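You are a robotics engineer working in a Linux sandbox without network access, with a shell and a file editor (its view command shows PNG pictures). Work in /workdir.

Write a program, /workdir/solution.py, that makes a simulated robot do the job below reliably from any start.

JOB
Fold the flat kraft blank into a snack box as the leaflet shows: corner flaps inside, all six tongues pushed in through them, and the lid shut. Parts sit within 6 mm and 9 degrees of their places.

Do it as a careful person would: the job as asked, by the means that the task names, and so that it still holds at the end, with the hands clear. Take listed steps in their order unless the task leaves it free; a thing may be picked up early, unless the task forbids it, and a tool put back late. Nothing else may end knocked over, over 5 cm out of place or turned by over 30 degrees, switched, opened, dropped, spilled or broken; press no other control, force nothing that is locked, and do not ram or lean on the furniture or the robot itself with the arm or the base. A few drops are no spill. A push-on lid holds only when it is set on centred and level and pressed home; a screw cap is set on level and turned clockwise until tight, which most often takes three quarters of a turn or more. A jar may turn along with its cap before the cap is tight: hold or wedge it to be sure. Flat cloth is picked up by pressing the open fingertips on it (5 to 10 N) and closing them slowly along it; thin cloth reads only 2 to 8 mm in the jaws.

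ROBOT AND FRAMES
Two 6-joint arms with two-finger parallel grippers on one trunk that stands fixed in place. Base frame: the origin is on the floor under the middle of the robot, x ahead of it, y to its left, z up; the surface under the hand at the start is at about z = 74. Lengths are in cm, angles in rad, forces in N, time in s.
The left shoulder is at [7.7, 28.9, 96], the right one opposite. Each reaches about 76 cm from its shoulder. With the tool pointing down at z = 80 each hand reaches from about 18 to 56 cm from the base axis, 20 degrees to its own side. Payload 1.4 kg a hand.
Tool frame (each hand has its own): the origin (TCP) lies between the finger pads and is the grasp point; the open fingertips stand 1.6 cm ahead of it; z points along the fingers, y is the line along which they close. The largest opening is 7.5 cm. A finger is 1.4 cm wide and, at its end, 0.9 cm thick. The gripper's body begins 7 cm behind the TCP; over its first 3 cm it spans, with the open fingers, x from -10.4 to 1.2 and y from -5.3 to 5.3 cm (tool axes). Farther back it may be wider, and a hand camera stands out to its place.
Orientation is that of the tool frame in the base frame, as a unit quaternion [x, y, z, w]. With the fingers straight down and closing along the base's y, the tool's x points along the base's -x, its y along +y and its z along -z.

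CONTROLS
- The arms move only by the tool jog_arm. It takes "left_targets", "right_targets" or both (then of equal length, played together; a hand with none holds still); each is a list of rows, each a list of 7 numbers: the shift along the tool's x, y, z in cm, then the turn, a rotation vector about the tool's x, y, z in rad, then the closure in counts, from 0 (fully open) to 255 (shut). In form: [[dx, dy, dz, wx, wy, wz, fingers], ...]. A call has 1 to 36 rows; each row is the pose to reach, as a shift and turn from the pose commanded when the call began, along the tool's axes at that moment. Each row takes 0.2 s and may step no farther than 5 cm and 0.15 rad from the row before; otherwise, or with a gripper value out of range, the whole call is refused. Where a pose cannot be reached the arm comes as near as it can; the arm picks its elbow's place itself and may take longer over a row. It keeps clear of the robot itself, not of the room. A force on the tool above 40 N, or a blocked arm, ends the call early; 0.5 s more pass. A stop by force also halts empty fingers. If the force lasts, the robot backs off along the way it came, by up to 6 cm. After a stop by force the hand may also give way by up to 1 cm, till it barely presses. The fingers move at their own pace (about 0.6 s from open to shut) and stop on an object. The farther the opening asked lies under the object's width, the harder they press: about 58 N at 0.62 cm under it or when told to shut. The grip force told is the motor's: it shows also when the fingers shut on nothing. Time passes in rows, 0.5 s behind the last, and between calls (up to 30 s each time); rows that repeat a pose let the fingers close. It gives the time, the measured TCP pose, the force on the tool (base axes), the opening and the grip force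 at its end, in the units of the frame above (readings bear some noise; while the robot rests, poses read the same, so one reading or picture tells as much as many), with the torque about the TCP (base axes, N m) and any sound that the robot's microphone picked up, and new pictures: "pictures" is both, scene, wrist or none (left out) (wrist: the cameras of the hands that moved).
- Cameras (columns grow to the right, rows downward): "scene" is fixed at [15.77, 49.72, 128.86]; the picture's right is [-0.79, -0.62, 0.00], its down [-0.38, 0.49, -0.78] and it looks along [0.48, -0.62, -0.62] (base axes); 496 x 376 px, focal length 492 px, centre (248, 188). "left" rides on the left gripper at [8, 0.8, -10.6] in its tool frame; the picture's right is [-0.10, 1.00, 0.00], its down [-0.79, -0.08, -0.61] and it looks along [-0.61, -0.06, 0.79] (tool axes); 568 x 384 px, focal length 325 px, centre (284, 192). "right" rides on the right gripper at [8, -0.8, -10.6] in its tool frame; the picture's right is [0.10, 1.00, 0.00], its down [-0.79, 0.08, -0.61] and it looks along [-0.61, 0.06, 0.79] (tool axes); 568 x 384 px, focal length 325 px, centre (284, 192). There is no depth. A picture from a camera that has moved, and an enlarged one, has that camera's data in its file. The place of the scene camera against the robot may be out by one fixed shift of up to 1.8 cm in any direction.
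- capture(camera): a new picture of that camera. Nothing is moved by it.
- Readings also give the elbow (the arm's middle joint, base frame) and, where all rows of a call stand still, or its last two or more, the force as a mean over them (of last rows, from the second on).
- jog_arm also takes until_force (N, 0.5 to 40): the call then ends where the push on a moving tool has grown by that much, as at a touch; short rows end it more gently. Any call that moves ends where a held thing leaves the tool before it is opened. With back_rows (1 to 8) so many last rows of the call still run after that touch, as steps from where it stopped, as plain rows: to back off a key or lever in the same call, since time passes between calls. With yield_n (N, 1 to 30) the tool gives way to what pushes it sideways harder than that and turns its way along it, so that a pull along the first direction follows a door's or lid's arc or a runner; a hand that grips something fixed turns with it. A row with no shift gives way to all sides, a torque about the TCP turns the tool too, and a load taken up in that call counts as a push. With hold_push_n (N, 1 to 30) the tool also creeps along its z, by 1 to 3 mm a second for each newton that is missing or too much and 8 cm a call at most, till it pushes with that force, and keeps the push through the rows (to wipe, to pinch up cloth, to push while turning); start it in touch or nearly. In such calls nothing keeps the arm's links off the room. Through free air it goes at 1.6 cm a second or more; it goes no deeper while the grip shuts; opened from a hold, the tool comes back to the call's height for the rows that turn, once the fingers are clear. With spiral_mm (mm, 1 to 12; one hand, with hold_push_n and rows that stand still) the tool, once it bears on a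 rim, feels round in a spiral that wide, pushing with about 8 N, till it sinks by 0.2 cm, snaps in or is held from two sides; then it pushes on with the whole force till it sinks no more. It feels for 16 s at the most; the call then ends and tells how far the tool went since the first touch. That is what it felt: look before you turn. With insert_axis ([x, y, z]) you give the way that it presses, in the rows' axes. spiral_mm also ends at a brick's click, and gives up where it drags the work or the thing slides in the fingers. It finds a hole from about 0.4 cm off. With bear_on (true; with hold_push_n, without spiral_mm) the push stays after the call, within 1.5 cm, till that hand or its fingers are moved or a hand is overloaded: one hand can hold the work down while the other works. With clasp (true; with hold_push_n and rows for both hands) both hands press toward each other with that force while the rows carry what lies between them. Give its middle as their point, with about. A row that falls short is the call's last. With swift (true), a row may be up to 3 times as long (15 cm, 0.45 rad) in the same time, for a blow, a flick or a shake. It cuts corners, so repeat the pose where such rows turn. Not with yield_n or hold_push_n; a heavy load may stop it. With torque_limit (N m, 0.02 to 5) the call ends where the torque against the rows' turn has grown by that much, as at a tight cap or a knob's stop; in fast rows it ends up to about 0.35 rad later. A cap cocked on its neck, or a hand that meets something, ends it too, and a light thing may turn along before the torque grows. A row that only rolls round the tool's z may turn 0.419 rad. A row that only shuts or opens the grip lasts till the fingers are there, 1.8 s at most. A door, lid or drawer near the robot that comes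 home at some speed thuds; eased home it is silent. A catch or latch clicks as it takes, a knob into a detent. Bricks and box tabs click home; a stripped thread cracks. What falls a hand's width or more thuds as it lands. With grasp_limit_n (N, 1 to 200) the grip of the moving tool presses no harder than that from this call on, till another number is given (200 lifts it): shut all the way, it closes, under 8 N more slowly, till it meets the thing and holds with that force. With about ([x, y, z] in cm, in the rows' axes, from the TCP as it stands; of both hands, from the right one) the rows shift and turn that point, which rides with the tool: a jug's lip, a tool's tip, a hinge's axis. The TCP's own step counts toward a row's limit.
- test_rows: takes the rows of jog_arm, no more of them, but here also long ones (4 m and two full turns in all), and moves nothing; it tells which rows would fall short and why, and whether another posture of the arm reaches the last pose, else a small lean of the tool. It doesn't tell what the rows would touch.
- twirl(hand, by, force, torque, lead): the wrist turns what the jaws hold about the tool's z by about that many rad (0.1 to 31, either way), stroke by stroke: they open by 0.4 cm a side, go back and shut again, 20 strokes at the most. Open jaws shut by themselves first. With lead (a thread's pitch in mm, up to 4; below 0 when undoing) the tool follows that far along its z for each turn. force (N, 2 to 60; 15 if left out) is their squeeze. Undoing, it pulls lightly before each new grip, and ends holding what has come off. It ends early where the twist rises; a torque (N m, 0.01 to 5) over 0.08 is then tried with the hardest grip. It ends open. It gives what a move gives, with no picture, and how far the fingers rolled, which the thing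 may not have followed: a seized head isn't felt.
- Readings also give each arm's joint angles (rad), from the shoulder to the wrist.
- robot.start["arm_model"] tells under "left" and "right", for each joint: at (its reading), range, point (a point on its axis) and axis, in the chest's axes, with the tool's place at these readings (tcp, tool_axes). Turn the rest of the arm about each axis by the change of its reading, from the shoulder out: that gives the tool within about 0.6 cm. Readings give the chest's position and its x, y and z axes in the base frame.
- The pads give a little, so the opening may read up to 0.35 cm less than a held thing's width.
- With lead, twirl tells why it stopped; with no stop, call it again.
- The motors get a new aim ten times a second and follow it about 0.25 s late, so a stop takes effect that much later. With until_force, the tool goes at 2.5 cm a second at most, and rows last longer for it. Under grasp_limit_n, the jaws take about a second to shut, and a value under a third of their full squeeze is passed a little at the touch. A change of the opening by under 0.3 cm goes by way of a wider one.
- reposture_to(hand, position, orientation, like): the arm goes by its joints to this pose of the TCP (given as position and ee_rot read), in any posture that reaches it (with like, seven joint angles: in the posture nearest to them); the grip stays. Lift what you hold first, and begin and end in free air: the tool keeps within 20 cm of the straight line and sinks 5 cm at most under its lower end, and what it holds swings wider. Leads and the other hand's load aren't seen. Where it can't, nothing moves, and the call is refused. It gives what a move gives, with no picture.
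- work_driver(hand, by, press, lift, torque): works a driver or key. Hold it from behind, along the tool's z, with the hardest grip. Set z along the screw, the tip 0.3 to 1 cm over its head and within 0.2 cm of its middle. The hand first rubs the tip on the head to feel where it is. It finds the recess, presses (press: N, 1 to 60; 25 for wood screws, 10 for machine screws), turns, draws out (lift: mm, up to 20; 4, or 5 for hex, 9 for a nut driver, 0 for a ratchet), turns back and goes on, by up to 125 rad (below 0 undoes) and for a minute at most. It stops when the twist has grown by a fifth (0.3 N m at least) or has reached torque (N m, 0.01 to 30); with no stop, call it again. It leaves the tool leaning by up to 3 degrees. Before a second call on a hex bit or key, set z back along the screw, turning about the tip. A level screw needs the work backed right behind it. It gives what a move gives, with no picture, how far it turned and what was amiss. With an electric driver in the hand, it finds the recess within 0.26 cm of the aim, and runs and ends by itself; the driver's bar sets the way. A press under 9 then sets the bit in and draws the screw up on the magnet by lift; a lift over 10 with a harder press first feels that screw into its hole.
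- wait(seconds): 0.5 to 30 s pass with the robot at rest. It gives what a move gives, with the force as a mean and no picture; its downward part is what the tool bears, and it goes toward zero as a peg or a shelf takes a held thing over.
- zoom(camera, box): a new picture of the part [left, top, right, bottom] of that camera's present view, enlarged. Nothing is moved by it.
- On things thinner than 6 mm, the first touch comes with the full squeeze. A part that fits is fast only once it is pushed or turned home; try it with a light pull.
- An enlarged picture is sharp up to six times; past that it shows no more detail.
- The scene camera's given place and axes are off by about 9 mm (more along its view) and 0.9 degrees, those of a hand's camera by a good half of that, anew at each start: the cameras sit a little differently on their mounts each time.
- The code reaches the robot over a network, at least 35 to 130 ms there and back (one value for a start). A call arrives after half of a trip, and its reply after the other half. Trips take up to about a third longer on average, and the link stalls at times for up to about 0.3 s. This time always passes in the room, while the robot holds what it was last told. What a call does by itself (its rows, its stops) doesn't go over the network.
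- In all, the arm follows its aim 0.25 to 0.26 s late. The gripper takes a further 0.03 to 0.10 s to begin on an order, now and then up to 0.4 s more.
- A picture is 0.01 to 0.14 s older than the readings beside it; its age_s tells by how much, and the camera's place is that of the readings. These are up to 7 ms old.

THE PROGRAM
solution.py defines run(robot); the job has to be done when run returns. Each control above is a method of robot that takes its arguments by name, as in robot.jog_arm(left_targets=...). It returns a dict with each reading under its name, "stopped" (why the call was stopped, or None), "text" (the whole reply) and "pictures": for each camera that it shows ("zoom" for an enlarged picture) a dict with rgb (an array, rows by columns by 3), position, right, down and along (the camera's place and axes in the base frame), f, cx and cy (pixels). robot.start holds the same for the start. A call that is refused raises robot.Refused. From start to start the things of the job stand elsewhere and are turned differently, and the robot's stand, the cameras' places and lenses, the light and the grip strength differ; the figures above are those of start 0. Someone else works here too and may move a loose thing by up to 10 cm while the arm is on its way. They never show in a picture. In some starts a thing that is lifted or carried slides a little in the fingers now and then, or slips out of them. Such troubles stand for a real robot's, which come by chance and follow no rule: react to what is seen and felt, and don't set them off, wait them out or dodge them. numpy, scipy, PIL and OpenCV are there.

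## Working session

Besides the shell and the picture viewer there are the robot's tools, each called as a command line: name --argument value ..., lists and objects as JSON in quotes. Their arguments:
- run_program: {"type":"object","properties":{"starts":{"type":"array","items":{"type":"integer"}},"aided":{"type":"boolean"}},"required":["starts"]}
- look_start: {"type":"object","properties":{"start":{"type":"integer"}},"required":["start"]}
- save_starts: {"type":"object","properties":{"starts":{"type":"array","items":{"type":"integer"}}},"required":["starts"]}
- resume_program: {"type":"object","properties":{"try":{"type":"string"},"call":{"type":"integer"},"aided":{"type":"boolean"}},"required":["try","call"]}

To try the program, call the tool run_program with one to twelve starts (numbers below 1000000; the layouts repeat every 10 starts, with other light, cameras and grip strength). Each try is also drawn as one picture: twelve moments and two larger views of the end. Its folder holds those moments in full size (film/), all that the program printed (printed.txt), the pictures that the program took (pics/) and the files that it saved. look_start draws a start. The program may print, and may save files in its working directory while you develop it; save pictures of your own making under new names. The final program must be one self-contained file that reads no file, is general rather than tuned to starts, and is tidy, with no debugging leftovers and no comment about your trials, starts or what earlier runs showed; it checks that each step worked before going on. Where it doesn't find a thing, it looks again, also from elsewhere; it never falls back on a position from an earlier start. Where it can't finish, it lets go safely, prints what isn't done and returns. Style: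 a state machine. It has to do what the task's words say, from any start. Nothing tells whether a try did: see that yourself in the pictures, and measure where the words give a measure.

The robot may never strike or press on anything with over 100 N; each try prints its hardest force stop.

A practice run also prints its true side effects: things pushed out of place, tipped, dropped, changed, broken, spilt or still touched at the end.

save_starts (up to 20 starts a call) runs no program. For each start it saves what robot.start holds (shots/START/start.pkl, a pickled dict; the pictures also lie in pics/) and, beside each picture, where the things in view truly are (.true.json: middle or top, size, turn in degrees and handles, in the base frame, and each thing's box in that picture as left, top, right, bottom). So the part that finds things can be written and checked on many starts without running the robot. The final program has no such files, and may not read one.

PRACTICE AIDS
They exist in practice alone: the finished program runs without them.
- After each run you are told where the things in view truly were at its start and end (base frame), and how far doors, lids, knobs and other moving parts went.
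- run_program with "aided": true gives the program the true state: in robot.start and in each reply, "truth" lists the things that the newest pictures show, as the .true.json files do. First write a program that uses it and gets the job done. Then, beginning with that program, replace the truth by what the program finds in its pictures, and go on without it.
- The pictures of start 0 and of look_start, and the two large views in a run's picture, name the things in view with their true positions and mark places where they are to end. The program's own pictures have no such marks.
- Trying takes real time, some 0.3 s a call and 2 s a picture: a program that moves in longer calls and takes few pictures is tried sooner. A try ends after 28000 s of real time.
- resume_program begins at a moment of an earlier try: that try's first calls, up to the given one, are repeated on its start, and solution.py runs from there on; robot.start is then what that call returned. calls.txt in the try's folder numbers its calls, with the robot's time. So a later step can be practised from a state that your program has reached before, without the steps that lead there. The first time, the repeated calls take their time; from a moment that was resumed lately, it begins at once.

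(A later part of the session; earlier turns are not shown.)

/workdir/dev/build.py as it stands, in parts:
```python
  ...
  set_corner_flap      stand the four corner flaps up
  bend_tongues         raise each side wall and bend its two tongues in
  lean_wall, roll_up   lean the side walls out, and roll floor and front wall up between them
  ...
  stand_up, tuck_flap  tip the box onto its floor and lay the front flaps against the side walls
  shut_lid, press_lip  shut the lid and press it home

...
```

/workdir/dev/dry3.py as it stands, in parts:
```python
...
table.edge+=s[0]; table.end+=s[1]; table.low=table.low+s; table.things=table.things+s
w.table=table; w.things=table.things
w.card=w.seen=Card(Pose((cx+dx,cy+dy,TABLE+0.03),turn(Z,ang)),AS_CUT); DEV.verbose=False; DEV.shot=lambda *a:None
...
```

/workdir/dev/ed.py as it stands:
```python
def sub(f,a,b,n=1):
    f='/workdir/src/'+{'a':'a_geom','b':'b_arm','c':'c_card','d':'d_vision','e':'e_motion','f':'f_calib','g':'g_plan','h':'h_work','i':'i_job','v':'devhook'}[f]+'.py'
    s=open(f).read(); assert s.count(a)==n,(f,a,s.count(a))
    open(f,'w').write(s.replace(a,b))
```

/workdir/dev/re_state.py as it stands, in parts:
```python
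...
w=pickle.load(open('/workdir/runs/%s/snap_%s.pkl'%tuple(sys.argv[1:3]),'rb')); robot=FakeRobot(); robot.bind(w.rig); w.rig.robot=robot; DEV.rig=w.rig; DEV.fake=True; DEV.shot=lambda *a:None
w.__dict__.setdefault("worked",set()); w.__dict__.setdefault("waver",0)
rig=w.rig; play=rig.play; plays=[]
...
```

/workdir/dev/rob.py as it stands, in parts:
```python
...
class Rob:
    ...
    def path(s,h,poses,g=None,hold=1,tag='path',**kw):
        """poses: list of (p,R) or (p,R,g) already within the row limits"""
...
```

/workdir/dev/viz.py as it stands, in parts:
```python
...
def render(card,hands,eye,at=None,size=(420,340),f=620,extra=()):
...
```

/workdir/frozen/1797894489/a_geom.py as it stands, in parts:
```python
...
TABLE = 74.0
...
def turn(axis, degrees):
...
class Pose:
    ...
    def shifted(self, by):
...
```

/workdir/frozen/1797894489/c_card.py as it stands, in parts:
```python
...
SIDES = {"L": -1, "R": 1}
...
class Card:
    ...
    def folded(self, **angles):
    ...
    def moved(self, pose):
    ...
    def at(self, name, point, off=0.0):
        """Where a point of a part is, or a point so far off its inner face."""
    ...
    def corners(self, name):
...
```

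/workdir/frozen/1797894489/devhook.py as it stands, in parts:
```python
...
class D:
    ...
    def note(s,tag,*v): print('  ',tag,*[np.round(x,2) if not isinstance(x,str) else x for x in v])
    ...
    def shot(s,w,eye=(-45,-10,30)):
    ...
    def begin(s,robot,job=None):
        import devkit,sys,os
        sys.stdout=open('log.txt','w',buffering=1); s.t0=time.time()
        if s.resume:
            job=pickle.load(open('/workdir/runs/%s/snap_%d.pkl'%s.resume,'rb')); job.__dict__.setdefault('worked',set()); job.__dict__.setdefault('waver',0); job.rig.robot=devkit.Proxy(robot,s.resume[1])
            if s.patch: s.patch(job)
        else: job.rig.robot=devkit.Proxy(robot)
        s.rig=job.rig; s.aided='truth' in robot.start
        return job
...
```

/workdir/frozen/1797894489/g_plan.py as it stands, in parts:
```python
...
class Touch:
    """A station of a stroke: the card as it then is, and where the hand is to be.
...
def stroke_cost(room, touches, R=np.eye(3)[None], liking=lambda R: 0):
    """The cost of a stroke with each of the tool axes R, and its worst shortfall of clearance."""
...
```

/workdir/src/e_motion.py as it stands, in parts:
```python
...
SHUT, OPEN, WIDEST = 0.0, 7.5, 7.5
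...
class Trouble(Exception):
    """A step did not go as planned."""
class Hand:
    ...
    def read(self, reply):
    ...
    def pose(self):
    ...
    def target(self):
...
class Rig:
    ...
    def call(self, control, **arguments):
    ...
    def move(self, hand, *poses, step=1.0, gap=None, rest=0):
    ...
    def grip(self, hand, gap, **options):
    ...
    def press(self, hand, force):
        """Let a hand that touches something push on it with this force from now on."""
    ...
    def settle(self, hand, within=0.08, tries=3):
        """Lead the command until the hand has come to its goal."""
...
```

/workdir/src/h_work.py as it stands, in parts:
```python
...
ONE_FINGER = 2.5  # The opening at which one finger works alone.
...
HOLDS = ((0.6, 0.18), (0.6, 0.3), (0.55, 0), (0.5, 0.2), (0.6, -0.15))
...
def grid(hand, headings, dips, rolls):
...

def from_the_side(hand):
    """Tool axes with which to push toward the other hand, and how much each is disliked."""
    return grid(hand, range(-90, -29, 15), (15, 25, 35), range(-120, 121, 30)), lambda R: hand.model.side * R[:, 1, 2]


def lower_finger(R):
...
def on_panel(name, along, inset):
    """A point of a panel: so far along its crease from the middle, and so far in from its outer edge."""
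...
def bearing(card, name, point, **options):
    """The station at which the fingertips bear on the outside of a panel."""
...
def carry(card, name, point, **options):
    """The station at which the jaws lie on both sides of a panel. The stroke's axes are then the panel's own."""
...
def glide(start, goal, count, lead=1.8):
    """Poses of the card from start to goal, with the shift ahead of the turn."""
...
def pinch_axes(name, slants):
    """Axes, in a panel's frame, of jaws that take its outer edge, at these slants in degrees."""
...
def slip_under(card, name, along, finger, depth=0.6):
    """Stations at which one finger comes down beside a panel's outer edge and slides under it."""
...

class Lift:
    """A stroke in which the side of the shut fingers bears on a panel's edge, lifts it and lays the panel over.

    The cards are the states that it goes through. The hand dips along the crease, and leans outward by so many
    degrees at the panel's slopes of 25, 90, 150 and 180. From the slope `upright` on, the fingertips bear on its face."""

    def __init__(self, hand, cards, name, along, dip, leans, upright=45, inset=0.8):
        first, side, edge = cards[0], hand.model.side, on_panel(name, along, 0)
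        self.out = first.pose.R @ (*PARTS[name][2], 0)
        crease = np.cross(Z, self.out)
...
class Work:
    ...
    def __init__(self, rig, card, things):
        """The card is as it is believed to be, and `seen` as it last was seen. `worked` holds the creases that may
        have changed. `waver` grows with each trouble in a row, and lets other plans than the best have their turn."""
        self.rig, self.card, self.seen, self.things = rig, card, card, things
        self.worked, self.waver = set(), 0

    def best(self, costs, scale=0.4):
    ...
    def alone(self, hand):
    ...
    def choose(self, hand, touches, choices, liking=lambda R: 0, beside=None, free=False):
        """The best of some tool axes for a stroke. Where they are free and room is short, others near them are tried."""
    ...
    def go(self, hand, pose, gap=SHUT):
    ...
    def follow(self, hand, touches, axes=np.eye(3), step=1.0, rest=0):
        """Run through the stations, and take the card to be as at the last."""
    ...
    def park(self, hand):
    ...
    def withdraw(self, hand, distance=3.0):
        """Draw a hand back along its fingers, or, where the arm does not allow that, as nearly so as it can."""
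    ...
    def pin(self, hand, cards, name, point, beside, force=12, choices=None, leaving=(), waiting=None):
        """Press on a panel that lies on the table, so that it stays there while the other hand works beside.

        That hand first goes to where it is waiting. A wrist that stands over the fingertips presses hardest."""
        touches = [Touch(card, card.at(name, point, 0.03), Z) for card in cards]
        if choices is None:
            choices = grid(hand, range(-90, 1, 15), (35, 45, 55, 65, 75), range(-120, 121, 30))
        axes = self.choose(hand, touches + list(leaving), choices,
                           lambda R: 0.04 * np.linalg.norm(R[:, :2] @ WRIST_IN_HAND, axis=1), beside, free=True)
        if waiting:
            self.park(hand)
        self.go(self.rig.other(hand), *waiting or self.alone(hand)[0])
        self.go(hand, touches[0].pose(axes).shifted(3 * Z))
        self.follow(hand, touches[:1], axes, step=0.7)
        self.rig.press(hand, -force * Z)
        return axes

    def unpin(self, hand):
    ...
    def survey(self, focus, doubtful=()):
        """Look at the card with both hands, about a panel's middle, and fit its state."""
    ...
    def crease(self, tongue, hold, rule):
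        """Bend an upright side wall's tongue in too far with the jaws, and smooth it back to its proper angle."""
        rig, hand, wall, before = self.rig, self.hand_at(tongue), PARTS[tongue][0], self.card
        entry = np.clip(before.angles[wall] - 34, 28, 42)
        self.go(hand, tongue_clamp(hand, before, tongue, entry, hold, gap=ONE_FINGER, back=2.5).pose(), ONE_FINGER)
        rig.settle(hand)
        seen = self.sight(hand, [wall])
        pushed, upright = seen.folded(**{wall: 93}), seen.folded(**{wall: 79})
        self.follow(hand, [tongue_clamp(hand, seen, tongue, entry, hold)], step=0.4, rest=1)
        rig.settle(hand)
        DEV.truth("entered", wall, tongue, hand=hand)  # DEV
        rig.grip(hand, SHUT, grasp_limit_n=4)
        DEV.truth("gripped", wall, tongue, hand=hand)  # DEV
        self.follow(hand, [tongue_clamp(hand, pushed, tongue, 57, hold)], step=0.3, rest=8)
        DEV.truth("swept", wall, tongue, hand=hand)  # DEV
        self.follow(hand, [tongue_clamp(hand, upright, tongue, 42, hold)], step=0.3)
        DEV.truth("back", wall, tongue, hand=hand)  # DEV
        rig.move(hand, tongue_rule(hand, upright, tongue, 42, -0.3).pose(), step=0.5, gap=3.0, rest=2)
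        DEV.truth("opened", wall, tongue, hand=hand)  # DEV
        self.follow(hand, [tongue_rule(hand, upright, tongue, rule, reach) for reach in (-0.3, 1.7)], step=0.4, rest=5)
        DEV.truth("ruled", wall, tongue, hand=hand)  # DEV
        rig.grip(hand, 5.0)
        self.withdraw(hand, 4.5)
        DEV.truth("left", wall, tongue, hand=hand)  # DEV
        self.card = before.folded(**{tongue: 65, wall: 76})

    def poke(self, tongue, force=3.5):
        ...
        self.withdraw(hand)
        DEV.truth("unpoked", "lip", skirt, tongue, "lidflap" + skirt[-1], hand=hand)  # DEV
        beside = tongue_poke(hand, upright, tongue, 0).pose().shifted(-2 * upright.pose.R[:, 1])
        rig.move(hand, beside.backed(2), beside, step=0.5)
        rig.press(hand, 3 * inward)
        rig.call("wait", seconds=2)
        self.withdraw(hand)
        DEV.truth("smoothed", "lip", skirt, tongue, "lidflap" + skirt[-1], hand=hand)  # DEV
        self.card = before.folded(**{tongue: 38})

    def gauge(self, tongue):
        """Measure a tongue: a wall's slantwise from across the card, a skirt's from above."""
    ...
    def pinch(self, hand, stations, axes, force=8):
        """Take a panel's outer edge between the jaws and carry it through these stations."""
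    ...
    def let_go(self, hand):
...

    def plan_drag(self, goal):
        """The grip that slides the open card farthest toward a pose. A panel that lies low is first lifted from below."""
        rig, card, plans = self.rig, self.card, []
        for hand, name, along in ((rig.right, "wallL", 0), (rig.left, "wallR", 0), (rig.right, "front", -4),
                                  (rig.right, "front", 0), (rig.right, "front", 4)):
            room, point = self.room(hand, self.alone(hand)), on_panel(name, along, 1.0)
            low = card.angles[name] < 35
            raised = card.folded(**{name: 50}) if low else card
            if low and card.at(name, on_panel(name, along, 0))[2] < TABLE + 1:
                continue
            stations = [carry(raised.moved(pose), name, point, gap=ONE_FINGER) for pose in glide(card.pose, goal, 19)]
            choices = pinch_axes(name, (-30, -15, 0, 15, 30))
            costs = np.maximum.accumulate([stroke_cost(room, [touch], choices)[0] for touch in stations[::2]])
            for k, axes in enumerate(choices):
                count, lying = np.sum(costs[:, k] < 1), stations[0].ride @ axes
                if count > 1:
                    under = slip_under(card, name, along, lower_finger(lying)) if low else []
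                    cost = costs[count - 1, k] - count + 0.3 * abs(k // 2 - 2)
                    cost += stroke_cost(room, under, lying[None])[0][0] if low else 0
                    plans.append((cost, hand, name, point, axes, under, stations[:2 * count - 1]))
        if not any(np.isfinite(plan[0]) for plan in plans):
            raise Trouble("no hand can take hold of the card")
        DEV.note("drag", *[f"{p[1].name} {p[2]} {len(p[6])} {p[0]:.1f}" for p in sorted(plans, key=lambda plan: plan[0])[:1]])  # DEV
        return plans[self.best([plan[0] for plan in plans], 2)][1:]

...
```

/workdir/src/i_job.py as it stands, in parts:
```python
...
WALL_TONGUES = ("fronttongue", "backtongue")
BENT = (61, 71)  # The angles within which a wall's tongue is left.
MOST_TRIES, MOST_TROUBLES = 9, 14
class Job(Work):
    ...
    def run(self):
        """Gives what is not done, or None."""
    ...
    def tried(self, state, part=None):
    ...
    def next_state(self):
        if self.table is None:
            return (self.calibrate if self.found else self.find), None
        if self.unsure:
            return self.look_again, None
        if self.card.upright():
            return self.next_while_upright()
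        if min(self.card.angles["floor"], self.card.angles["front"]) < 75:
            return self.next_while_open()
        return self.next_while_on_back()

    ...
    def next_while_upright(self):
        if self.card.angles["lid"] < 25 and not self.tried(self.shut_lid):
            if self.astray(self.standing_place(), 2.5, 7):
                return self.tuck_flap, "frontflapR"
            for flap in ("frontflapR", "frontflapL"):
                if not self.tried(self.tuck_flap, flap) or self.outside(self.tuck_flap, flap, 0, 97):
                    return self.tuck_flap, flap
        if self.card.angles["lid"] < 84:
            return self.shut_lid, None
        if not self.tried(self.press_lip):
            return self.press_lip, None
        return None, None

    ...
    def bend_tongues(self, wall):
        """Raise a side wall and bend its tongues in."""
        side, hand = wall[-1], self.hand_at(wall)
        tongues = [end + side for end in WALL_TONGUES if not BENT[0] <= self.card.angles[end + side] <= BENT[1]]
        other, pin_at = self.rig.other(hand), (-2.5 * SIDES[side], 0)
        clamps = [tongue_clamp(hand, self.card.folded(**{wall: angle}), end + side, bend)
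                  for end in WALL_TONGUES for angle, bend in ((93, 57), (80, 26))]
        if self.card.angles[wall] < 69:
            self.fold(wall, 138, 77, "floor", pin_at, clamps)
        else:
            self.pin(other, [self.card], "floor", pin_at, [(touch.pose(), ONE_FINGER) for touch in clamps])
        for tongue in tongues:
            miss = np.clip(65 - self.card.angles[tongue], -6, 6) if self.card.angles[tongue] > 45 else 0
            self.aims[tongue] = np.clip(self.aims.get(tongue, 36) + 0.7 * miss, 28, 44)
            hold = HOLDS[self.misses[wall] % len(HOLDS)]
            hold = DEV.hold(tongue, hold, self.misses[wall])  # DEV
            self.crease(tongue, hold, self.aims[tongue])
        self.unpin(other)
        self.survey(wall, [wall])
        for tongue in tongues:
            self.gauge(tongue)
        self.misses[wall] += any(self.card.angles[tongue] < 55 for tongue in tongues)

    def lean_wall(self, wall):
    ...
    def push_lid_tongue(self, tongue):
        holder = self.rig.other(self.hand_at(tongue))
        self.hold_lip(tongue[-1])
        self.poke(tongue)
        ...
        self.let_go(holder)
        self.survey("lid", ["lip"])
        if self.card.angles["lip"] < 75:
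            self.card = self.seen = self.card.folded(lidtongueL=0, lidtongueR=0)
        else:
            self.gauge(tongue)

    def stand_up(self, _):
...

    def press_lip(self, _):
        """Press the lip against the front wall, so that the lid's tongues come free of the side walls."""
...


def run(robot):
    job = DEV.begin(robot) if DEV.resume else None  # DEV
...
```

```bash
cd /workdir; python3 - <<'EOF'
import sys,re; sys.path.insert(0,'dev')
from ed import sub
s=open('src/h_work.py').read()
a=s.index('    def plan_drag(self, goal):')
new='''    def crowding(self, plan):
        """How hard it is for the other hand to pin the floor while a drag's hand lifts its panel."""
        if not plan.under:
            return 0
        other = self.rig.other(plan.hand)
        touch = Touch(self.card, self.card.at("floor", plan.pin_at, 0.03), Z)
        return max(stroke_cost(self.room(other, plan.beside), [touch], from_above(other))[0].min(), 0)

    def plan_drag(self, goal):
        """The grip that slides the open card farthest toward a pose."""
        rig, card, plans = self.rig, self.card, []
        for hand, name, along in ((rig.right, "wallL", 0), (rig.left, "wallR", 0), (rig.right, "front", -4),
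                                  (rig.right, "front", 0), (rig.right, "front", 4)):
            room, point = self.room(hand, self.alone(hand)), on_panel(name, along, 1.0)
            low = card.angles[name] < 35
            raised = card.folded(**{name: 50}) if low else card
            if low and card.at(name, on_panel(name, along, 0))[2] < TABLE + 1:
                continue
            stations = [carry(raised.moved(pose), name, point, gap=ONE_FINGER) for pose in glide(card.pose, goal, 19)]
            choices = pinch_axes(name, (-30, -15, 0, 15, 30))
            costs = np.maximum.accumulate([stroke_cost(room, [touch], choices)[0] for touch in stations[::2]])
            for k, axes in enumerate(choices):
                count = np.sum(costs[:, k] < 1)
                if count > 1:
                    plan = Drag(hand, card, name, along, stations[:2 * count - 1], axes, low)
                    cost = costs[count - 1, k] - count + 0.3 * abs(k // 2 - 2)
                    cost += stroke_cost(room, plan.under, plan.lying[None])[0][0] if low else 0
                    plans += [(plan, cost + self.crowding(plan))] if np.isfinite(cost) else []
        if not any(np.isfinite(cost) for _, cost in plans):
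            raise Trouble("no hand can take hold of the card")
        DEV.note("drag", *[f"{p.hand.name} {p.name} {len(p.stations)} {c:.1f}" for p, c in sorted(plans, key=lambda plan: plan[1])[:1]])  # DEV
        return plans[self.best([cost for _, cost in plans], 2)][0]

    def drag(self, goal):
        """Take the open card by a panel and slide it toward a pose, as far as one grip goes. Gives that panel."""
        rig, card, plan = self.rig, self.card, self.plan_drag(goal)
        hand, other = plan.hand, rig.other(plan.hand)
        if plan.under:
            self.pin(other, [card], "floor", plan.pin_at, plan.beside, 8,
                     waiting=(plan.under[0].pose(plan.lying), ONE_FINGER))
            self.follow(hand, plan.under[1:2], plan.lying, rest=1)
            rig.settle(hand)
            self.follow(hand, plan.under[2:] + plan.rise, plan.lying, 0.6)
            self.follow(hand, plan.stations[:1], plan.axes, 0.6, 1)
            rig.grip(hand, SHUT, grasp_limit_n=25)
            self.unpin(other)
            self.park(other)
        else:
            self.park(other)
            self.pinch(hand, plan.stations[:1], plan.axes, 25)
        self.follow(hand, plan.stations[1:], plan.axes, 1.5, 1)
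        DEV.shot(self)  # DEV
        self.let_go(hand)
        self.card = card.folded(**{plan.name: 25 if plan.under else card.angles[plan.name]}).moved(self.card.pose)
        return plan.name
'''
open('src/h_work.py','w').write(s[:a]+new)
sub('h','''class Lift:
''','''class Drag:
    """A stroke in which the jaws hold a panel and carry the card through the stations.

    A panel that lies low is first lifted from below, while the other hand pins the floor."""

    def __init__(self, hand, card, name, along, stations, axes, low):
        self.hand, self.name, self.stations, self.axes = hand, name, stations, axes
        self.lying, self.under = stations[0].ride @ axes, []
        if low:
            finger, point = lower_finger(self.lying), on_panel(name, along, 1.0)
            self.under = slip_under(card, name, along, finger)
            self.rise = [bearing(card.folded(**{name: angle}), name, point, gap=ONE_FINGER, finger=finger)
                         for angle in (22, 30, 38)]
            self.pin_at = (-0.2 * point[0], 3)
            self.beside = [(self.under[1].pose(self.lying), ONE_FINGER), (stations[0].pose(axes), ONE_FINGER)]


class Lift:
''')
sub('h','''def from_the_side(hand):''','''def from_above(hand):
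    return grid(hand, range(-90, 1, 15), (35, 45, 55, 65, 75), range(-120, 121, 30))


def from_the_side(hand):''')
sub('h','''        if choices is None:
            choices = grid(hand, range(-90, 1, 15), (35, 45, 55, 65, 75), range(-120, 121, 30))
        axes = self.choose(hand, touches + list(leaving), choices,
''','''        axes = self.choose(hand, touches + list(leaving), from_above(hand) if choices is None else choices,
''')
# tongues are gauged in a state of their own
sub('h','''        have changed. `waver` grows with each trouble in a row, and lets other plans than the best have their turn."""
        self.rig, self.card, self.seen, self.things = rig, card, card, things
        self.worked, self.waver = set(), 0
''','''        have changed, `bent` the tongues that are yet to be measured. `waver` grows with each trouble in a row,
        and lets other plans than the best have their turn."""
        self.rig, self.card, self.seen, self.things = rig, card, card, things
        self.worked, self.bent, self.waver = set(), [], 0
''')
sub('h','''        self.card = before.folded(**{tongue: 65, wall: 76})
''','''        self.card, self.bent = before.folded(**{tongue: 65, wall: 76}), self.bent + [tongue]
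''')
sub('h','''        self.card = before.folded(**{tongue: 38})
''','''        self.card, self.bent = before.folded(**{tongue: 38}), self.bent + [tongue]
''')
sub('i','''            return self.look_again, None
''','''            return self.look_again, None
        if self.bent:
            return self.check_tongue, self.bent[0]
''')
sub('i','''            hold = HOLDS[self.misses[wall] % len(HOLDS)]
            hold = DEV.hold(tongue, hold, self.misses[wall])  # DEV
            self.crease(tongue, hold, self.aims[tongue])
        self.unpin(other)
        self.survey(wall, [wall])
        for tongue in tongues:
            self.gauge(tongue)
        self.misses[wall] += any(self.card.angles[tongue] < 55 for tongue in tongues)
''','''            self.crease(tongue, HOLDS[self.misses[tongue] % len(HOLDS)], self.aims[tongue])
        self.unpin(other)
        self.survey(wall, [wall])

    def check_tongue(self, tongue):
        """Measure a tongue that has been bent. A lip that has dropped shows that neither of the lid's tongues holds."""
        if tongue.startswith("lid") and self.card.angles["lip"] < 75:
            self.card = self.seen = self.card.folded(lidtongueL=0, lidtongueR=0)
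        else:
            self.gauge(tongue)
        self.misses[tongue] += self.card.angles[tongue] < 55
        self.bent.remove(tongue)
''')
sub('i','''        self.survey("lid", ["lip"])
        if self.card.angles["lip"] < 75:
            self.card = self.seen = self.card.folded(lidtongueL=0, lidtongueR=0)
        else:
            self.gauge(tongue)
''','''        self.survey("lid", ["lip"])
''')
sub('i','BENT = (61, 71)','BENT = (62, 70)')
sub('i','''        if not self.tried(self.press_lip):
            return self.press_lip, None
''','''        for rim, first, later in (("lip", 180, 81), ("skirtL", 86, 82), ("skirtR", 86, 82)):
            if self.card.angles[rim] < (later if self.tried(self.press_rim, rim) else first):
                return self.press_rim, rim
''')
s=open('src/i_job.py').read()
a=s.index('    def press_lip(self, _):'); b=s.index('def run(robot):')
new='''    def press_rim(self, name):
        """Press the lip against the front wall, so that the lid's tongues come free of the side walls,
        or press back a skirt that its tongue has pushed outward."""
        rig, card, hand = self.rig, self.card, self.rig.left
        point = on_panel(name, -2 if name == "lip" else 1.5, 0.7)
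        stations = [bearing(card.folded(**{name: angle}), name, point) for angle in (84, 90)]
        normal = stations[0].normal
        axes = self.choose(hand, stations, grid(hand, range(-135, 1, 15), range(15, 86, 10), range(-120, 121, 30)),
                           lambda R: R[:, :, 2] @ normal, self.alone(hand))
        self.pin(rig.right, [card], "lid", (-2 if name == "lip" else -2 * SIDES[name[-1]], 18),
                 [(touch.pose(axes), SHUT) for touch in stations])
        self.go(hand, stations[0].pose(axes).shifted(2 * normal))
        self.follow(hand, stations[:1], axes, 0.4, 1)
        for force in (2, 4.5, 1, 4.5, 0):
            rig.press(hand, -force * normal)
            rig.call("wait", seconds=1)
        DEV.shot(self, (-20, -50, 15))  # DEV
        rig.move(hand, hand.target.shifted(1.5 * normal), step=0.7)
        self.withdraw(hand)
        self.unpin(rig.right)
        self.survey("lid", ["lid", name])


'''
open('src/i_job.py','w').write(s[:a]+new+s[b:])
sub('v',"job.__dict__.setdefault('waver',0);","job.__dict__.setdefault('waver',0); job.__dict__.setdefault('bent',[]);")
EOF
sed -i 's/w.__dict__.setdefault("waver",0)/w.__dict__.setdefault("waver",0); w.__dict__.setdefault("bent",[])/' dev/re_state.py; sed -i 's/^w.table=table; w.things=table.things/w.table=table; w.things=table.things; w.bent=[]/' dev/dry3.py
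sed -i 's/shut_lid, press_lip  shut the lid and press it home/shut_lid, press_rim  shut the lid and press its rim home/; s/^  bend_tongues         raise each side wall and bend its two tongues in/&\n  check_tongue         measure a tongue that has been bent/' dev/build.py
cat > /tmp/d3/some.sh <<'EOF'
export OMP_NUM_THREADS=1 OPENBLAS_NUM_THREADS=1
cd /workdir; python3 dev/dry3.py $@ "DEV.stop=lambda w,s,p: s!='place'; DEV.verbose=True" 2>&1 | grep -v "Warn\|ret\b\|edge\|risen\|begun\|rows\|RESULT" | tr -s ' ' | tr '\n' '|'; echo
EOF
printf '48.5 -35 2.5 23.2 -39 8\n53.5 -30 3.6 25.4 -31 3\n48.5 -30 4.4 23.8 -35 9\n53.5 -30 3.3 25.7 -14 0\n48.5 -35 3.4 25.3 -27 6\n43.5 -25 2.3 21.6 -21 9\n43.5 -30 8.7 24.3 25 0\n' | xargs -P1 -L1 bash /tmp/d3/some.sh
```

```text
 return _methods._mean(a, axis=axis, dtype=dtype,|LAYOUT 48.5 -35 2.5 23.2 -39 8 goal [49.3 -2.14 74.03] [62.9 -3. 74.03]|STATE 0 place t=1 cpu=1| drag right front 13 -6.6| choose L (-75, 65, 60) 0.0/-0.8| choose L (-65, 78, 0) -0.3/-4.5| choose R (-65, 62, 0) -0.1/-1.7|STATE 0 place t=4 cpu=4| drag right wallL 19 -10.5| choose L (-90, 75, 0) -0.3/-0.9| choose L (-65, 78, 0) -0.3/-4.5| choose R (-65, 62, 0) -0.1/-1.7|STATE 0 set_corner_flap frontflapL t=6 cpu=6|
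 return _methods._mean(a, axis=axis, dtype=dtype,|LAYOUT 53.5 -30 3.6 25.4 -31 3 goal [52. 5.57 74.03] [67.5 0.3 74.03]|STATE 0 place t=0 cpu=1| drag right front 11 -5.8| choose L (-30, 55, 0) 0.1/-0.7| choose L (-65, 78, 0) -0.3/-4.5| choose R (-80, 70, -15) -0.3/-1.5|STATE 0 place t=3 cpu=3| drag right wallL 19 -10.5| choose L (-90, 75, 0) -0.3/-0.9| choose L (-65, 78, 0) -0.3/-4.5| choose R (-80, 70, -15) -0.3/-1.5|STATE 0 set_corner_flap frontflapL t=5 cpu=5|
 return _methods._mean(a, axis=axis, dtype=dtype,|LAYOUT 48.5 -30 4.4 23.8 -35 9 goal [49.3 0.3 74.03] [62.9 0.3 74.03]|STATE 0 place t=0 cpu=1| drag right front 13 -6.8| choose L (-60, 65, 60) 0.0/-0.8| choose L (-65, 78, 0) -0.3/-4.5| choose R (-65, 62, 0) -0.1/-3.0|STATE 0 place t=3 cpu=3| drag right wallL 19 -10.4| choose L (-90, 75, 0) -0.3/-0.9| choose L (-65, 78, 0) -0.3/-4.5| choose R (-65, 62, 0) -0.1/-3.0|STATE 0 set_corner_flap frontflapL t=5 cpu=5|
 return _methods._mean(a, axis=axis, dtype=dtype,|LAYOUT 53.5 -30 3.3 25.7 -14 0 goal [52. 5.57 74.03] [67.5 0.3 74.03]|STATE 0 place t=0 cpu=1| drag right wallL 11 -6.2| choose L (-45, 65, -120) 0.4/-0.0| choose L (-65, 78, 0) -0.3/-4.5| choose R (-65, 62, 0) -0.1/-2.1|STATE 0 place t=15 cpu=15| drag right wallL 19 -10.6| choose L (-90, 75, 0) -0.3/-0.9| choose L (-65, 78, 0) -0.3/-4.5| choose R (-65, 62, 0) -0.1/-2.1|STATE 0 set_corner_flap frontflapL t=17 cpu=17|
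 return _methods._mean(a, axis=axis, dtype=dtype,|LAYOUT 48.5 -35 3.4 25.3 -27 6 goal [49.3 -2.14 74.03] [62.9 -3. 74.03]|STATE 0 place t=0 cpu=1| drag right front 11 -5.8| choose L (-75, 65, 60) 0.0/-0.8| choose L (-65, 78, 0) -0.3/-4.4| choose R (-65, 62, 0) -0.1/-3.1|STATE 0 place t=3 cpu=3| drag right wallL 19 -10.5| choose L (-90, 75, 0) -0.3/-0.9| choose L (-65, 78, 0) -0.3/-4.5| choose R (-65, 62, 0) -0.1/-3.2|STATE 0 set_corner_flap frontflapL t=6 cpu=6|
 return _methods._mean(a, axis=axis, dtype=dtype,|LAYOUT 43.5 -25 2.3 21.6 -21 9 goal [48.5 5.3 74.03] [62.9 5.3 74.03]|STATE 0 place t=0 cpu=1| drag right wallL 13 -7.5| choose L (-15, 65, -60) 0.0/-0.8| choose L (-65, 78, 0) -0.3/-4.2| choose R (-65, 62, 0) -0.1/-3.0|STATE 0 place t=34 cpu=34| drag right wallL 19 -10.5| choose L (-90, 75, 0) -0.3/-0.9| choose L (-65, 78, 0) -0.3/-4.3| choose R (-65, 62, 0) -0.1/-3.0|STATE 0 set_corner_flap frontflapL t=36 cpu=36|
 return _methods._mean(a, axis=axis, dtype=dtype,|LAYOUT 43.5 -30 8.7 24.3 25 0 goal [48.5 0.3 74.03] [62.9 0.3 74.03]|STATE 0 place t=0 cpu=1| drag right wallL 19 -10.2| choose L (-60, 65, 0) -0.1/-0.8| choose L (-65, 78, 0) -0.3/-4.4| choose R (-65, 62, 0) -0.1/-2.1|STATE 0 set_corner_flap frontflapL t=3 cpu=3|
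```

```bash
cd /workdir; python3 - <<'EOF'
import sys,re; sys.path.insert(0,'dev')
from ed import sub
sub('h','''                    plans += [(plan, cost + self.crowding(plan))] if np.isfinite(cost) else []
        if not any(np.isfinite(cost) for _, cost in plans):
            raise Trouble("no hand can take hold of the card")
        DEV.note("drag", *[f"{p.hand.name} {p.name} {len(p.stations)} {c:.1f}" for p, c in sorted(plans, key=lambda plan: plan[1])[:1]])  # DEV
        return plans[self.best([cost for _, cost in plans], 2)][0]
''','''                    cost += DEV.dislike.get((name, self.tries["place", None]), 0)  # DEV
                    plans.append((cost, plan))
        plans.sort(key=lambda item: item[0])
        costs = []
        for cost, plan in plans:
            if cost < min(costs, default=np.inf) + 2 * self.waver:
                costs.append(cost + self.crowding(plan))
        if not np.isfinite(costs).any():
            raise Trouble("no hand can take hold of the card")
        DEV.note("drag", *[f"{p.hand.name} {p.name} {len(p.stations)} {bool(p.under)} {min(costs):.1f}" for p in [plans[np.argmin(costs)][1]]])  # DEV
        return plans[self.best(costs, 2)][1]
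''')
sub('v',"    holds=None\n","    holds=None; dislike={}\n")
EOF
grep -B3 -A3 "drag right front" runs/07[789]_start*/log.txt | cut -c1-160; printf '43.5 -25 2.3 21.6 -21 9\n48.5 -35 3.4 25.3 -27 6\n' | xargs -P1 -L1 bash /tmp/d3/some.sh; cat dev/go.py
```

```text
runs/077_start47/log.txt-   sight (693, 699) [0.12 0.04 0.04]
runs/077_start47/log.txt-  TABLE edge 30.5 end 25.0 foot 65.9 slope 0.04 low 446 ymax -22.0
runs/077_start47/log.txt-STATE 81 place  t=123 cpu=16
runs/077_start47/log.txt:   drag right front 11 -5.1
runs/077_start47/log.txt-  SEEN 106 t=167 (1654, 1686) [47.5  0.7] 47.4
runs/077_start47/log.txt-STATE 106 place  t=167 cpu=17
runs/077_start47/log.txt-   drag right wallL 19 -10.2
--
runs/078_start57/log.txt-   sight (654, 665) [0.08 0.05 0.05]
runs/078_start57/log.txt-  TABLE edge 30.5 end 25.0 foot 65.8 slope 0.04 low 415 ymax -22.0
runs/078_start57/log.txt-STATE 76 place  t=122 cpu=17
runs/078_start57/log.txt:   drag right front 11 -5.1
runs/078_start57/log.txt-  SEEN 101 t=163 (1582, 1630) [48.   0.4] 47.4
runs/078_start57/log.txt-STATE 101 place  t=163 cpu=19
runs/078_start57/log.txt-   drag right wallL 19 -10.2
--
runs/079_start67/log.txt-   sight (637, 641) [0.08 0.05 0.01]
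runs/079_start67/log.txt-  TABLE edge 30.5 end 25.5 foot 65.9 slope 0.04 low 414 ymax -22.0
runs/079_start67/log.txt-STATE 75 place  t=104 cpu=16
runs/079_start67/log.txt:   drag right front 11 -4.2
runs/079_start67/log.txt-  SEEN 100 t=138 (1580, 1613) [47.8  0.8] 47.4
runs/079_start67/log.txt-STATE 100 place  t=138 cpu=18
runs/079_start67/log.txt-   drag right wallL 19 -10.2
 return _methods._mean(a, axis=axis, dtype=dtype,|LAYOUT 43.5 -25 2.3 21.6 -21 9 goal [48.5 5.3 74.03] [62.9 5.3 74.03]|STATE 0 place t=0 cpu=0| drag right wallL 13 True -7.5| choose L (-15, 65, -60) 0.0/-0.8| choose L (-65, 78, 0) -0.3/-4.2| choose R (-65, 62, 0) -0.1/-3.0|STATE 0 place t=19 cpu=19| drag right wallL 19 True -10.5| choose L (-90, 75, 0) -0.3/-0.9| choose L (-65, 78, 0) -0.3/-4.3| choose R (-65, 62, 0) -0.1/-3.0|STATE 0 set_corner_flap frontflapL t=20 cpu=20|
 return _methods._mean(a, axis=axis, dtype=dtype,|LAYOUT 48.5 -35 3.4 25.3 -27 6 goal [49.3 -2.14 74.03] [62.9 -3. 74.03]|STATE 0 place t=0 cpu=1| drag right front 11 True -5.8| choose L (-75, 65, 60) 0.0/-0.8| choose L (-65, 78, 0) -0.3/-4.4| choose R (-65, 62, 0) -0.1/-3.1|STATE 0 place t=2 cpu=2| drag right wallL 19 True -10.5| choose L (-90, 75, 0) -0.3/-0.9| choose L (-65, 78, 0) -0.3/-4.5| choose R (-65, 62, 0) -0.1/-3.2|STATE 0 set_corner_flap frontflapL t=3 cpu=3|
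"""Freeze src and write a dev solution.py.  usage: go.py [python statements run before the job]"""
import sys,shutil,os,time
d='/workdir/frozen/%d'%time.time(); shutil.copytree('/workdir/src',d,ignore=shutil.ignore_patterns('__pycache__'))
open('/workdir/solution.py','w').write(f'''import sys,traceback
sys.path.insert(0,{d!r}); import i_job
sys.path.insert(0,'/workdir/dev')
from xp import *
DEV.verbose=False; DEV.looks=False
{chr(10).join(sys.argv[1:])}
def run(robot):
    out=sys.stdout
    try: i_job.run(robot)
    except StopIteration: print('STOPPED',DEV.rig.robot.n)
    except Exception: traceback.print_exc(file=sys.stdout)
    sys.stdout=out
''')
```

```bash
cd /workdir; n=$(ls runs/078_start58/snap_*.pkl | sed 's/.*_//; s/.pkl//' | sort -n | tail -1); echo $n; python3 dev/re_state.py 078_start58 $n 'DEV.shots=[]; import viz
DEV.shot=lambda w,eye=None: DEV.shots.append(viz.render(w.card,[(h.pose,h.gap) for h in w.rig.hands],(10,-50,15),at=w.card.corners("back").mean(0)+[3,0,5]))
for r in ("lip","skirtL","skirtR"): print(r); w.press_rim(r)' 2>&1 | grep -v "Warn\|ret\b"; grep -n "def sheet" -A6 dev/viz.py
```

```text
1302
  return _methods._mean(a, axis=axis, dtype=dtype,
lip
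   choose L (-75, 25, -90) -1.2/-0.9
   choose R (-45, 65, 0) -0.1/-0.8
   choose L (-65, 78, 0) -0.3/-4.5
   choose R (-65, 62, 0) -0.1/-2.4
skirtL
   choose L (-90, 55, -30) 1.5/0.5
   choose R (-15, 75, -60) -0.1/-0.8
Traceback (most recent call last):
  File "/workdir/dev/re_state.py", line 11, in <module>
    exec('\n'.join(sys.argv[3:]) or 'state(part)')
    ~~~~^^^^^^^^^^^^^^^^^^^^^^^^^^^^^^^^^^^^^^^^^^
  File "<string>", line 3, in <module>
  File "/workdir/src/i_job.py", line 437, in press_rim
    self.go(hand, stations[0].pose(axes).shifted(2 * normal))
    ~~~~~~~^^^^^^^^^^^^^^^^^^^^^^^^^^^^^^^^^^^^^^^^^^^^^^^^^^
  File "/workdir/src/h_work.py", line 218, in go
    end = hand.joints_for(pose)
  File "/workdir/src/e_motion.py", line 57, in joints_for
    raise Trouble(f"the {self.name} hand cannot reach {pose.p.round(1)}")
e_motion.Trouble: the left hand cannot reach [57.8 10.4 78.6]
31:def sheet(ims,cols,name='/tmp/v.png'):
32-    ims=list(ims)+[np.full_like(ims[0],255)]*(-len(ims)%cols)
33-    save(name,np.vstack([np.hstack(ims[i:i+cols]) for i in range(0,len(ims),cols)]))
34-def descr(R,C=None):
35-    R=R if C is None else C.R.T@R
36-    z=R[:,2]; return 'az%.0f el%.0f x%s'%(np.degrees(np.arctan2(z[1],z[0])),np.degrees(np.arcsin(-z[2])),R[:,0].round(1))
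37-class FakeHand:
```

```bash
cd /workdir; python3 - <<'EOF'
import sys,re; sys.path.insert(0,'dev')
from ed import sub
sub('i','''        normal = stations[0].normal
        axes = self.choose(hand, stations, grid(hand, range(-135, 1, 15), range(15, 86, 10), range(-120, 121, 30)),
                           lambda R: R[:, :, 2] @ normal, self.alone(hand))
''','''        normal = stations[0].normal
        before = Touch(card, stations[0].point + 1.5 * normal, normal)
        axes = self.choose(hand, stations + [before],
                           grid(hand, range(-135, 1, 15), range(15, 86, 10), range(-120, 121, 30)),
                           lambda R: R[:, :, 2] @ normal, self.alone(hand), free=True)
''')
sub('i','''        self.go(hand, stations[0].pose(axes).shifted(2 * normal))
        self.follow(hand, stations[:1], axes, 0.4, 1)
        for force''','''        self.go(hand, before.pose(axes))
        self.follow(hand, stations[:1], axes, 0.4, 1)
        for force''')
sub('i','''        rig.move(hand, hand.target.shifted(1.5 * normal), step=0.7)
''','''        self.follow(hand, [before], axes, 0.7)
''')
EOF
cat > /tmp/rim.txt <<'EOF'
DEV.shots=[]; import viz
DEV.shot=lambda w,eye=None: DEV.shots.append(viz.render(w.card,[(h.pose,h.gap) for h in w.rig.hands],(10,-50,15),at=w.card.corners("back").mean(0)+[3,0,5]))
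print(w.card.corners('lid').mean(0))
for r in ("lip","skirtL","skirtR"): print(r); w.press_rim(r)
EOF
for r in 078_start58 078_start52; do n=$(ls runs/$r/snap_*.pkl | sed 's/.*_//; s/.pkl//' | sort -n | tail -1); python3 dev/re_state.py $r $n "$(cat /tmp/rim.txt)" 2>&1 | grep -v "Warn\|ret\b" | tail -20; done
```

```text
  return _methods._mean(a, axis=axis, dtype=dtype,
[47.02  8.19 80.4 ]
lip
   choose L (-75, 25, -90) -1.2/-0.9
   choose R (-45, 65, 0) -0.1/-0.8
   choose L (-65, 78, 0) -0.3/-4.5
   choose R (-65, 62, 0) -0.1/-2.4
skirtL
   choose L (-92, 59, -4) 1.6/0.5
   choose R (-75, 65, 60) 0.1/-0.6
   choose L (-65, 78, 0) -0.3/-4.5
   choose R (-65, 62, 0) -0.1/-2.4
skirtR
   choose L (-15, 35, 60) -1.0/-0.5
   choose R (-45, 65, 30) -0.0/-0.8
   choose L (-65, 78, 0) -0.3/-4.5
   choose R (-65, 62, 0) -0.1/-2.4
  return _methods._mean(a, axis=axis, dtype=dtype,
[50.83  7.14 80.44]
lip
   choose L (-90, 45, -120) -0.8/-0.0
   choose R (-45, 65, 60) 0.0/-0.8
   choose L (-50, 78, 15) -0.3/-4.5
   choose R (-65, 62, 0) -0.1/-1.4
skirtL
   choose L (-72, 48, -29) 2.4/0.7
   choose R (0, 75, -60) -0.1/-0.8
   choose L (-50, 78, 15) -0.3/-4.5
   choose R (-65, 62, 0) -0.1/-1.4
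skirtR
   choose L (0, 25, 90) -1.2/-1.0
   choose R (-45, 65, 60) 0.0/-0.8
   choose L (-50, 78, 15) -0.3/-4.5
   choose R (-65, 62, 0) -0.1/-1.4
```

```bash
cd /workdir; ls -la; ls -la src dev | head -80; cmp solution.py dev/solution_v1.py && echo same; wc -l solution.py src/*.py; ls runs | tail -15
```

```text
total 144
drwxr-xr-x   9 agent agent   4096 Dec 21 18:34 .
drwxr-xr-x  22 root  root    4096 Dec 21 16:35 ..
drwxr-xr-x   3 agent agent   4096 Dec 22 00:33 dev
drwxr-xr-x   9 agent agent   4096 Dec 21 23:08 frozen
drwxr-xr-x   2 agent agent   4096 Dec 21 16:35 pics
drwxr-xr-x 157 agent agent   4096 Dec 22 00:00 runs
drwxr-xr-x  22 agent agent   4096 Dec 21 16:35 shots
-rw-r--r--   1 agent agent 110169 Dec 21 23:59 solution.py
drwxr-xr-x   3 agent agent   4096 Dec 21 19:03 src
drwxr-xr-x   3 agent agent   4096 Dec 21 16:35 start0
dev:
total 2864
drwxr-xr-x 3 agent agent    4096 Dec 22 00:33 .
drwxr-xr-x 9 agent agent    4096 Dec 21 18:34 ..
drwxr-xr-x 2 agent agent    4096 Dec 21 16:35 __pycache__
-rw-r--r-- 1 agent agent     980 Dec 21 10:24 an_cal.py
-rw-r--r-- 1 agent agent    2450 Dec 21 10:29 an_err.py
-rw-r--r-- 1 agent agent    2078 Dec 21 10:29 an_tip.py
-rw-r--r-- 1 agent agent    1835 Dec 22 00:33 build.py
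-rw-r--r-- 1 agent agent   89481 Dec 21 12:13 clear_data.pkl
-rw-r--r-- 1 agent agent 2536052 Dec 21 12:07 clear_samples.pkl
-rw-r--r-- 1 agent agent    1155 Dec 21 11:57 clearlib.py
-rw-r--r-- 1 agent agent    1222 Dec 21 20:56 cr.py
-rw-r--r-- 1 agent agent    2348 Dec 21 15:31 des.py
-rw-r--r-- 1 agent agent    2989 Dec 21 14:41 devkit.py
-rw-r--r-- 1 agent agent     292 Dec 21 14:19 dry.py
-rw-r--r-- 1 agent agent     736 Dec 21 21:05 dry2.py
-rw-r--r-- 1 agent agent    1131 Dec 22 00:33 dry3.py
-rw-r--r-- 1 agent agent     285 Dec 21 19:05 ed.py
-rw-r--r-- 1 agent agent     659 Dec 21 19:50 ev_gauge.py
-rw-r--r-- 1 agent agent    3551 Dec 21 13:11 exp_flap.py
-rw-r--r-- 1 agent agent    3938 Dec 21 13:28 exp_hook.py
-rw-r--r-- 1 agent agent    1759 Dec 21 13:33 exp_latch.py
-rw-r--r-- 1 agent agent    3633 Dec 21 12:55 exp_place.py
-rw-r--r-- 1 agent agent    3511 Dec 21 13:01 exp_side.py
-rw-r--r-- 1 agent agent    4362 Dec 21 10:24 fit0.py
-rw-r--r-- 1 agent agent    1268 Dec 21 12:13 fit_clear.py
-rw-r--r-- 1 agent agent    1868 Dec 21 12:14 fit_clear2.py
-rw-r--r-- 1 agent agent    1627 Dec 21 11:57 gen_clear.py
-rw-r--r-- 1 agent agent     661 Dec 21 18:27 go.py
-rw-r--r-- 1 agent agent     533 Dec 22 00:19 inside.py
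-rw-r--r-- 1 agent agent    1544 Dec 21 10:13 kin.py
-rwxr-xr-x 1 agent agent     396 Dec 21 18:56 lg.sh
-rw-r--r-- 1 agent agent    4331 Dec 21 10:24 model.py
-rw-r--r-- 1 agent agent     685 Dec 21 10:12 mont.py
-rw-r--r-- 1 agent agent    6508 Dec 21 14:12 ops.py
-rwxr-xr-x 1 agent agent     391 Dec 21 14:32 pr.sh
-rw-r--r-- 1 agent agent     449 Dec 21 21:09 re_seen.py
-rw-r--r-- 1 agent agent     794 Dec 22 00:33 re_state.py
-rw-r--r-- 1 agent agent    4044 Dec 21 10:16 rob.py
-rw-r--r-- 1 agent agent    1401 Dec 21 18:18 s069.py
-rw-r--r-- 1 agent agent    2243 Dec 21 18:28 scan.py
-rw-r--r-- 1 agent agent     168 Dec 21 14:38 seen.py
-rw-r--r-- 1 agent agent  110169 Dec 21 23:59 solution_v1.py
-rwxr-xr-x 1 agent agent     539 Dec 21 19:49 st.sh
-rw-r--r-- 1 agent agent     741 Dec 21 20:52 tl.py
-rw-r--r-- 1 agent agent     950 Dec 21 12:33 top.py
-rw-r--r-- 1 agent agent    2442 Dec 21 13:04 viz.py
-rw-r--r-- 1 agent agent    2884 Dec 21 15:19 xp.py

src:
total 152
drwxr-xr-x 3 agent agent  4096 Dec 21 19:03 .
drwxr-xr-x 9 agent agent  4096 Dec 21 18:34 ..
drwxr-xr-x 2 agent agent  4096 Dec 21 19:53 __pycache__
-rw-r--r-- 1 agent agent  2388 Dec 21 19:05 a_geom.py
-rw-r--r-- 1 agent agent  5419 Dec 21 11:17 b_arm.py
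-rw-r--r-- 1 agent agent  7382 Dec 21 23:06 c_card.py
-rw-r--r-- 1 agent agent 14838 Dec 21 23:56 d_vision.py
-rw-r--r-- 1 agent agent  6280 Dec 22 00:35 devhook.py
-rw-r--r-- 1 agent agent  9267 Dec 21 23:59 e_motion.py
-rw-r--r-- 1 agent agent  5827 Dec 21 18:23 f_calib.py
-rw-r--r-- 1 agent agent 12214 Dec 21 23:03 g_plan.py
-rw-r--r-- 1 agent agent 33787 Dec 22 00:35 h_work.py
-rw-r--r-- 1 agent agent 24596 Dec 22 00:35 i_job.py
same
  2116 solution.py
    89 src/a_geom.py
   104 src/b_arm.py
   158 src/c_card.py
   262 src/d_vision.py
    94 src/devhook.py
   195 src/e_motion.py
   103 src/f_calib.py
   226 src/g_plan.py
   601 src/h_work.py
   459 src/i_job.py
  4407 total
079_start66
079_start67
079_start68
079_start69
080_start63
081_start70
081_start71
081_start72
081_start73
081_start74
081_start75
081_start76
081_start77
081_start78
081_start79
```

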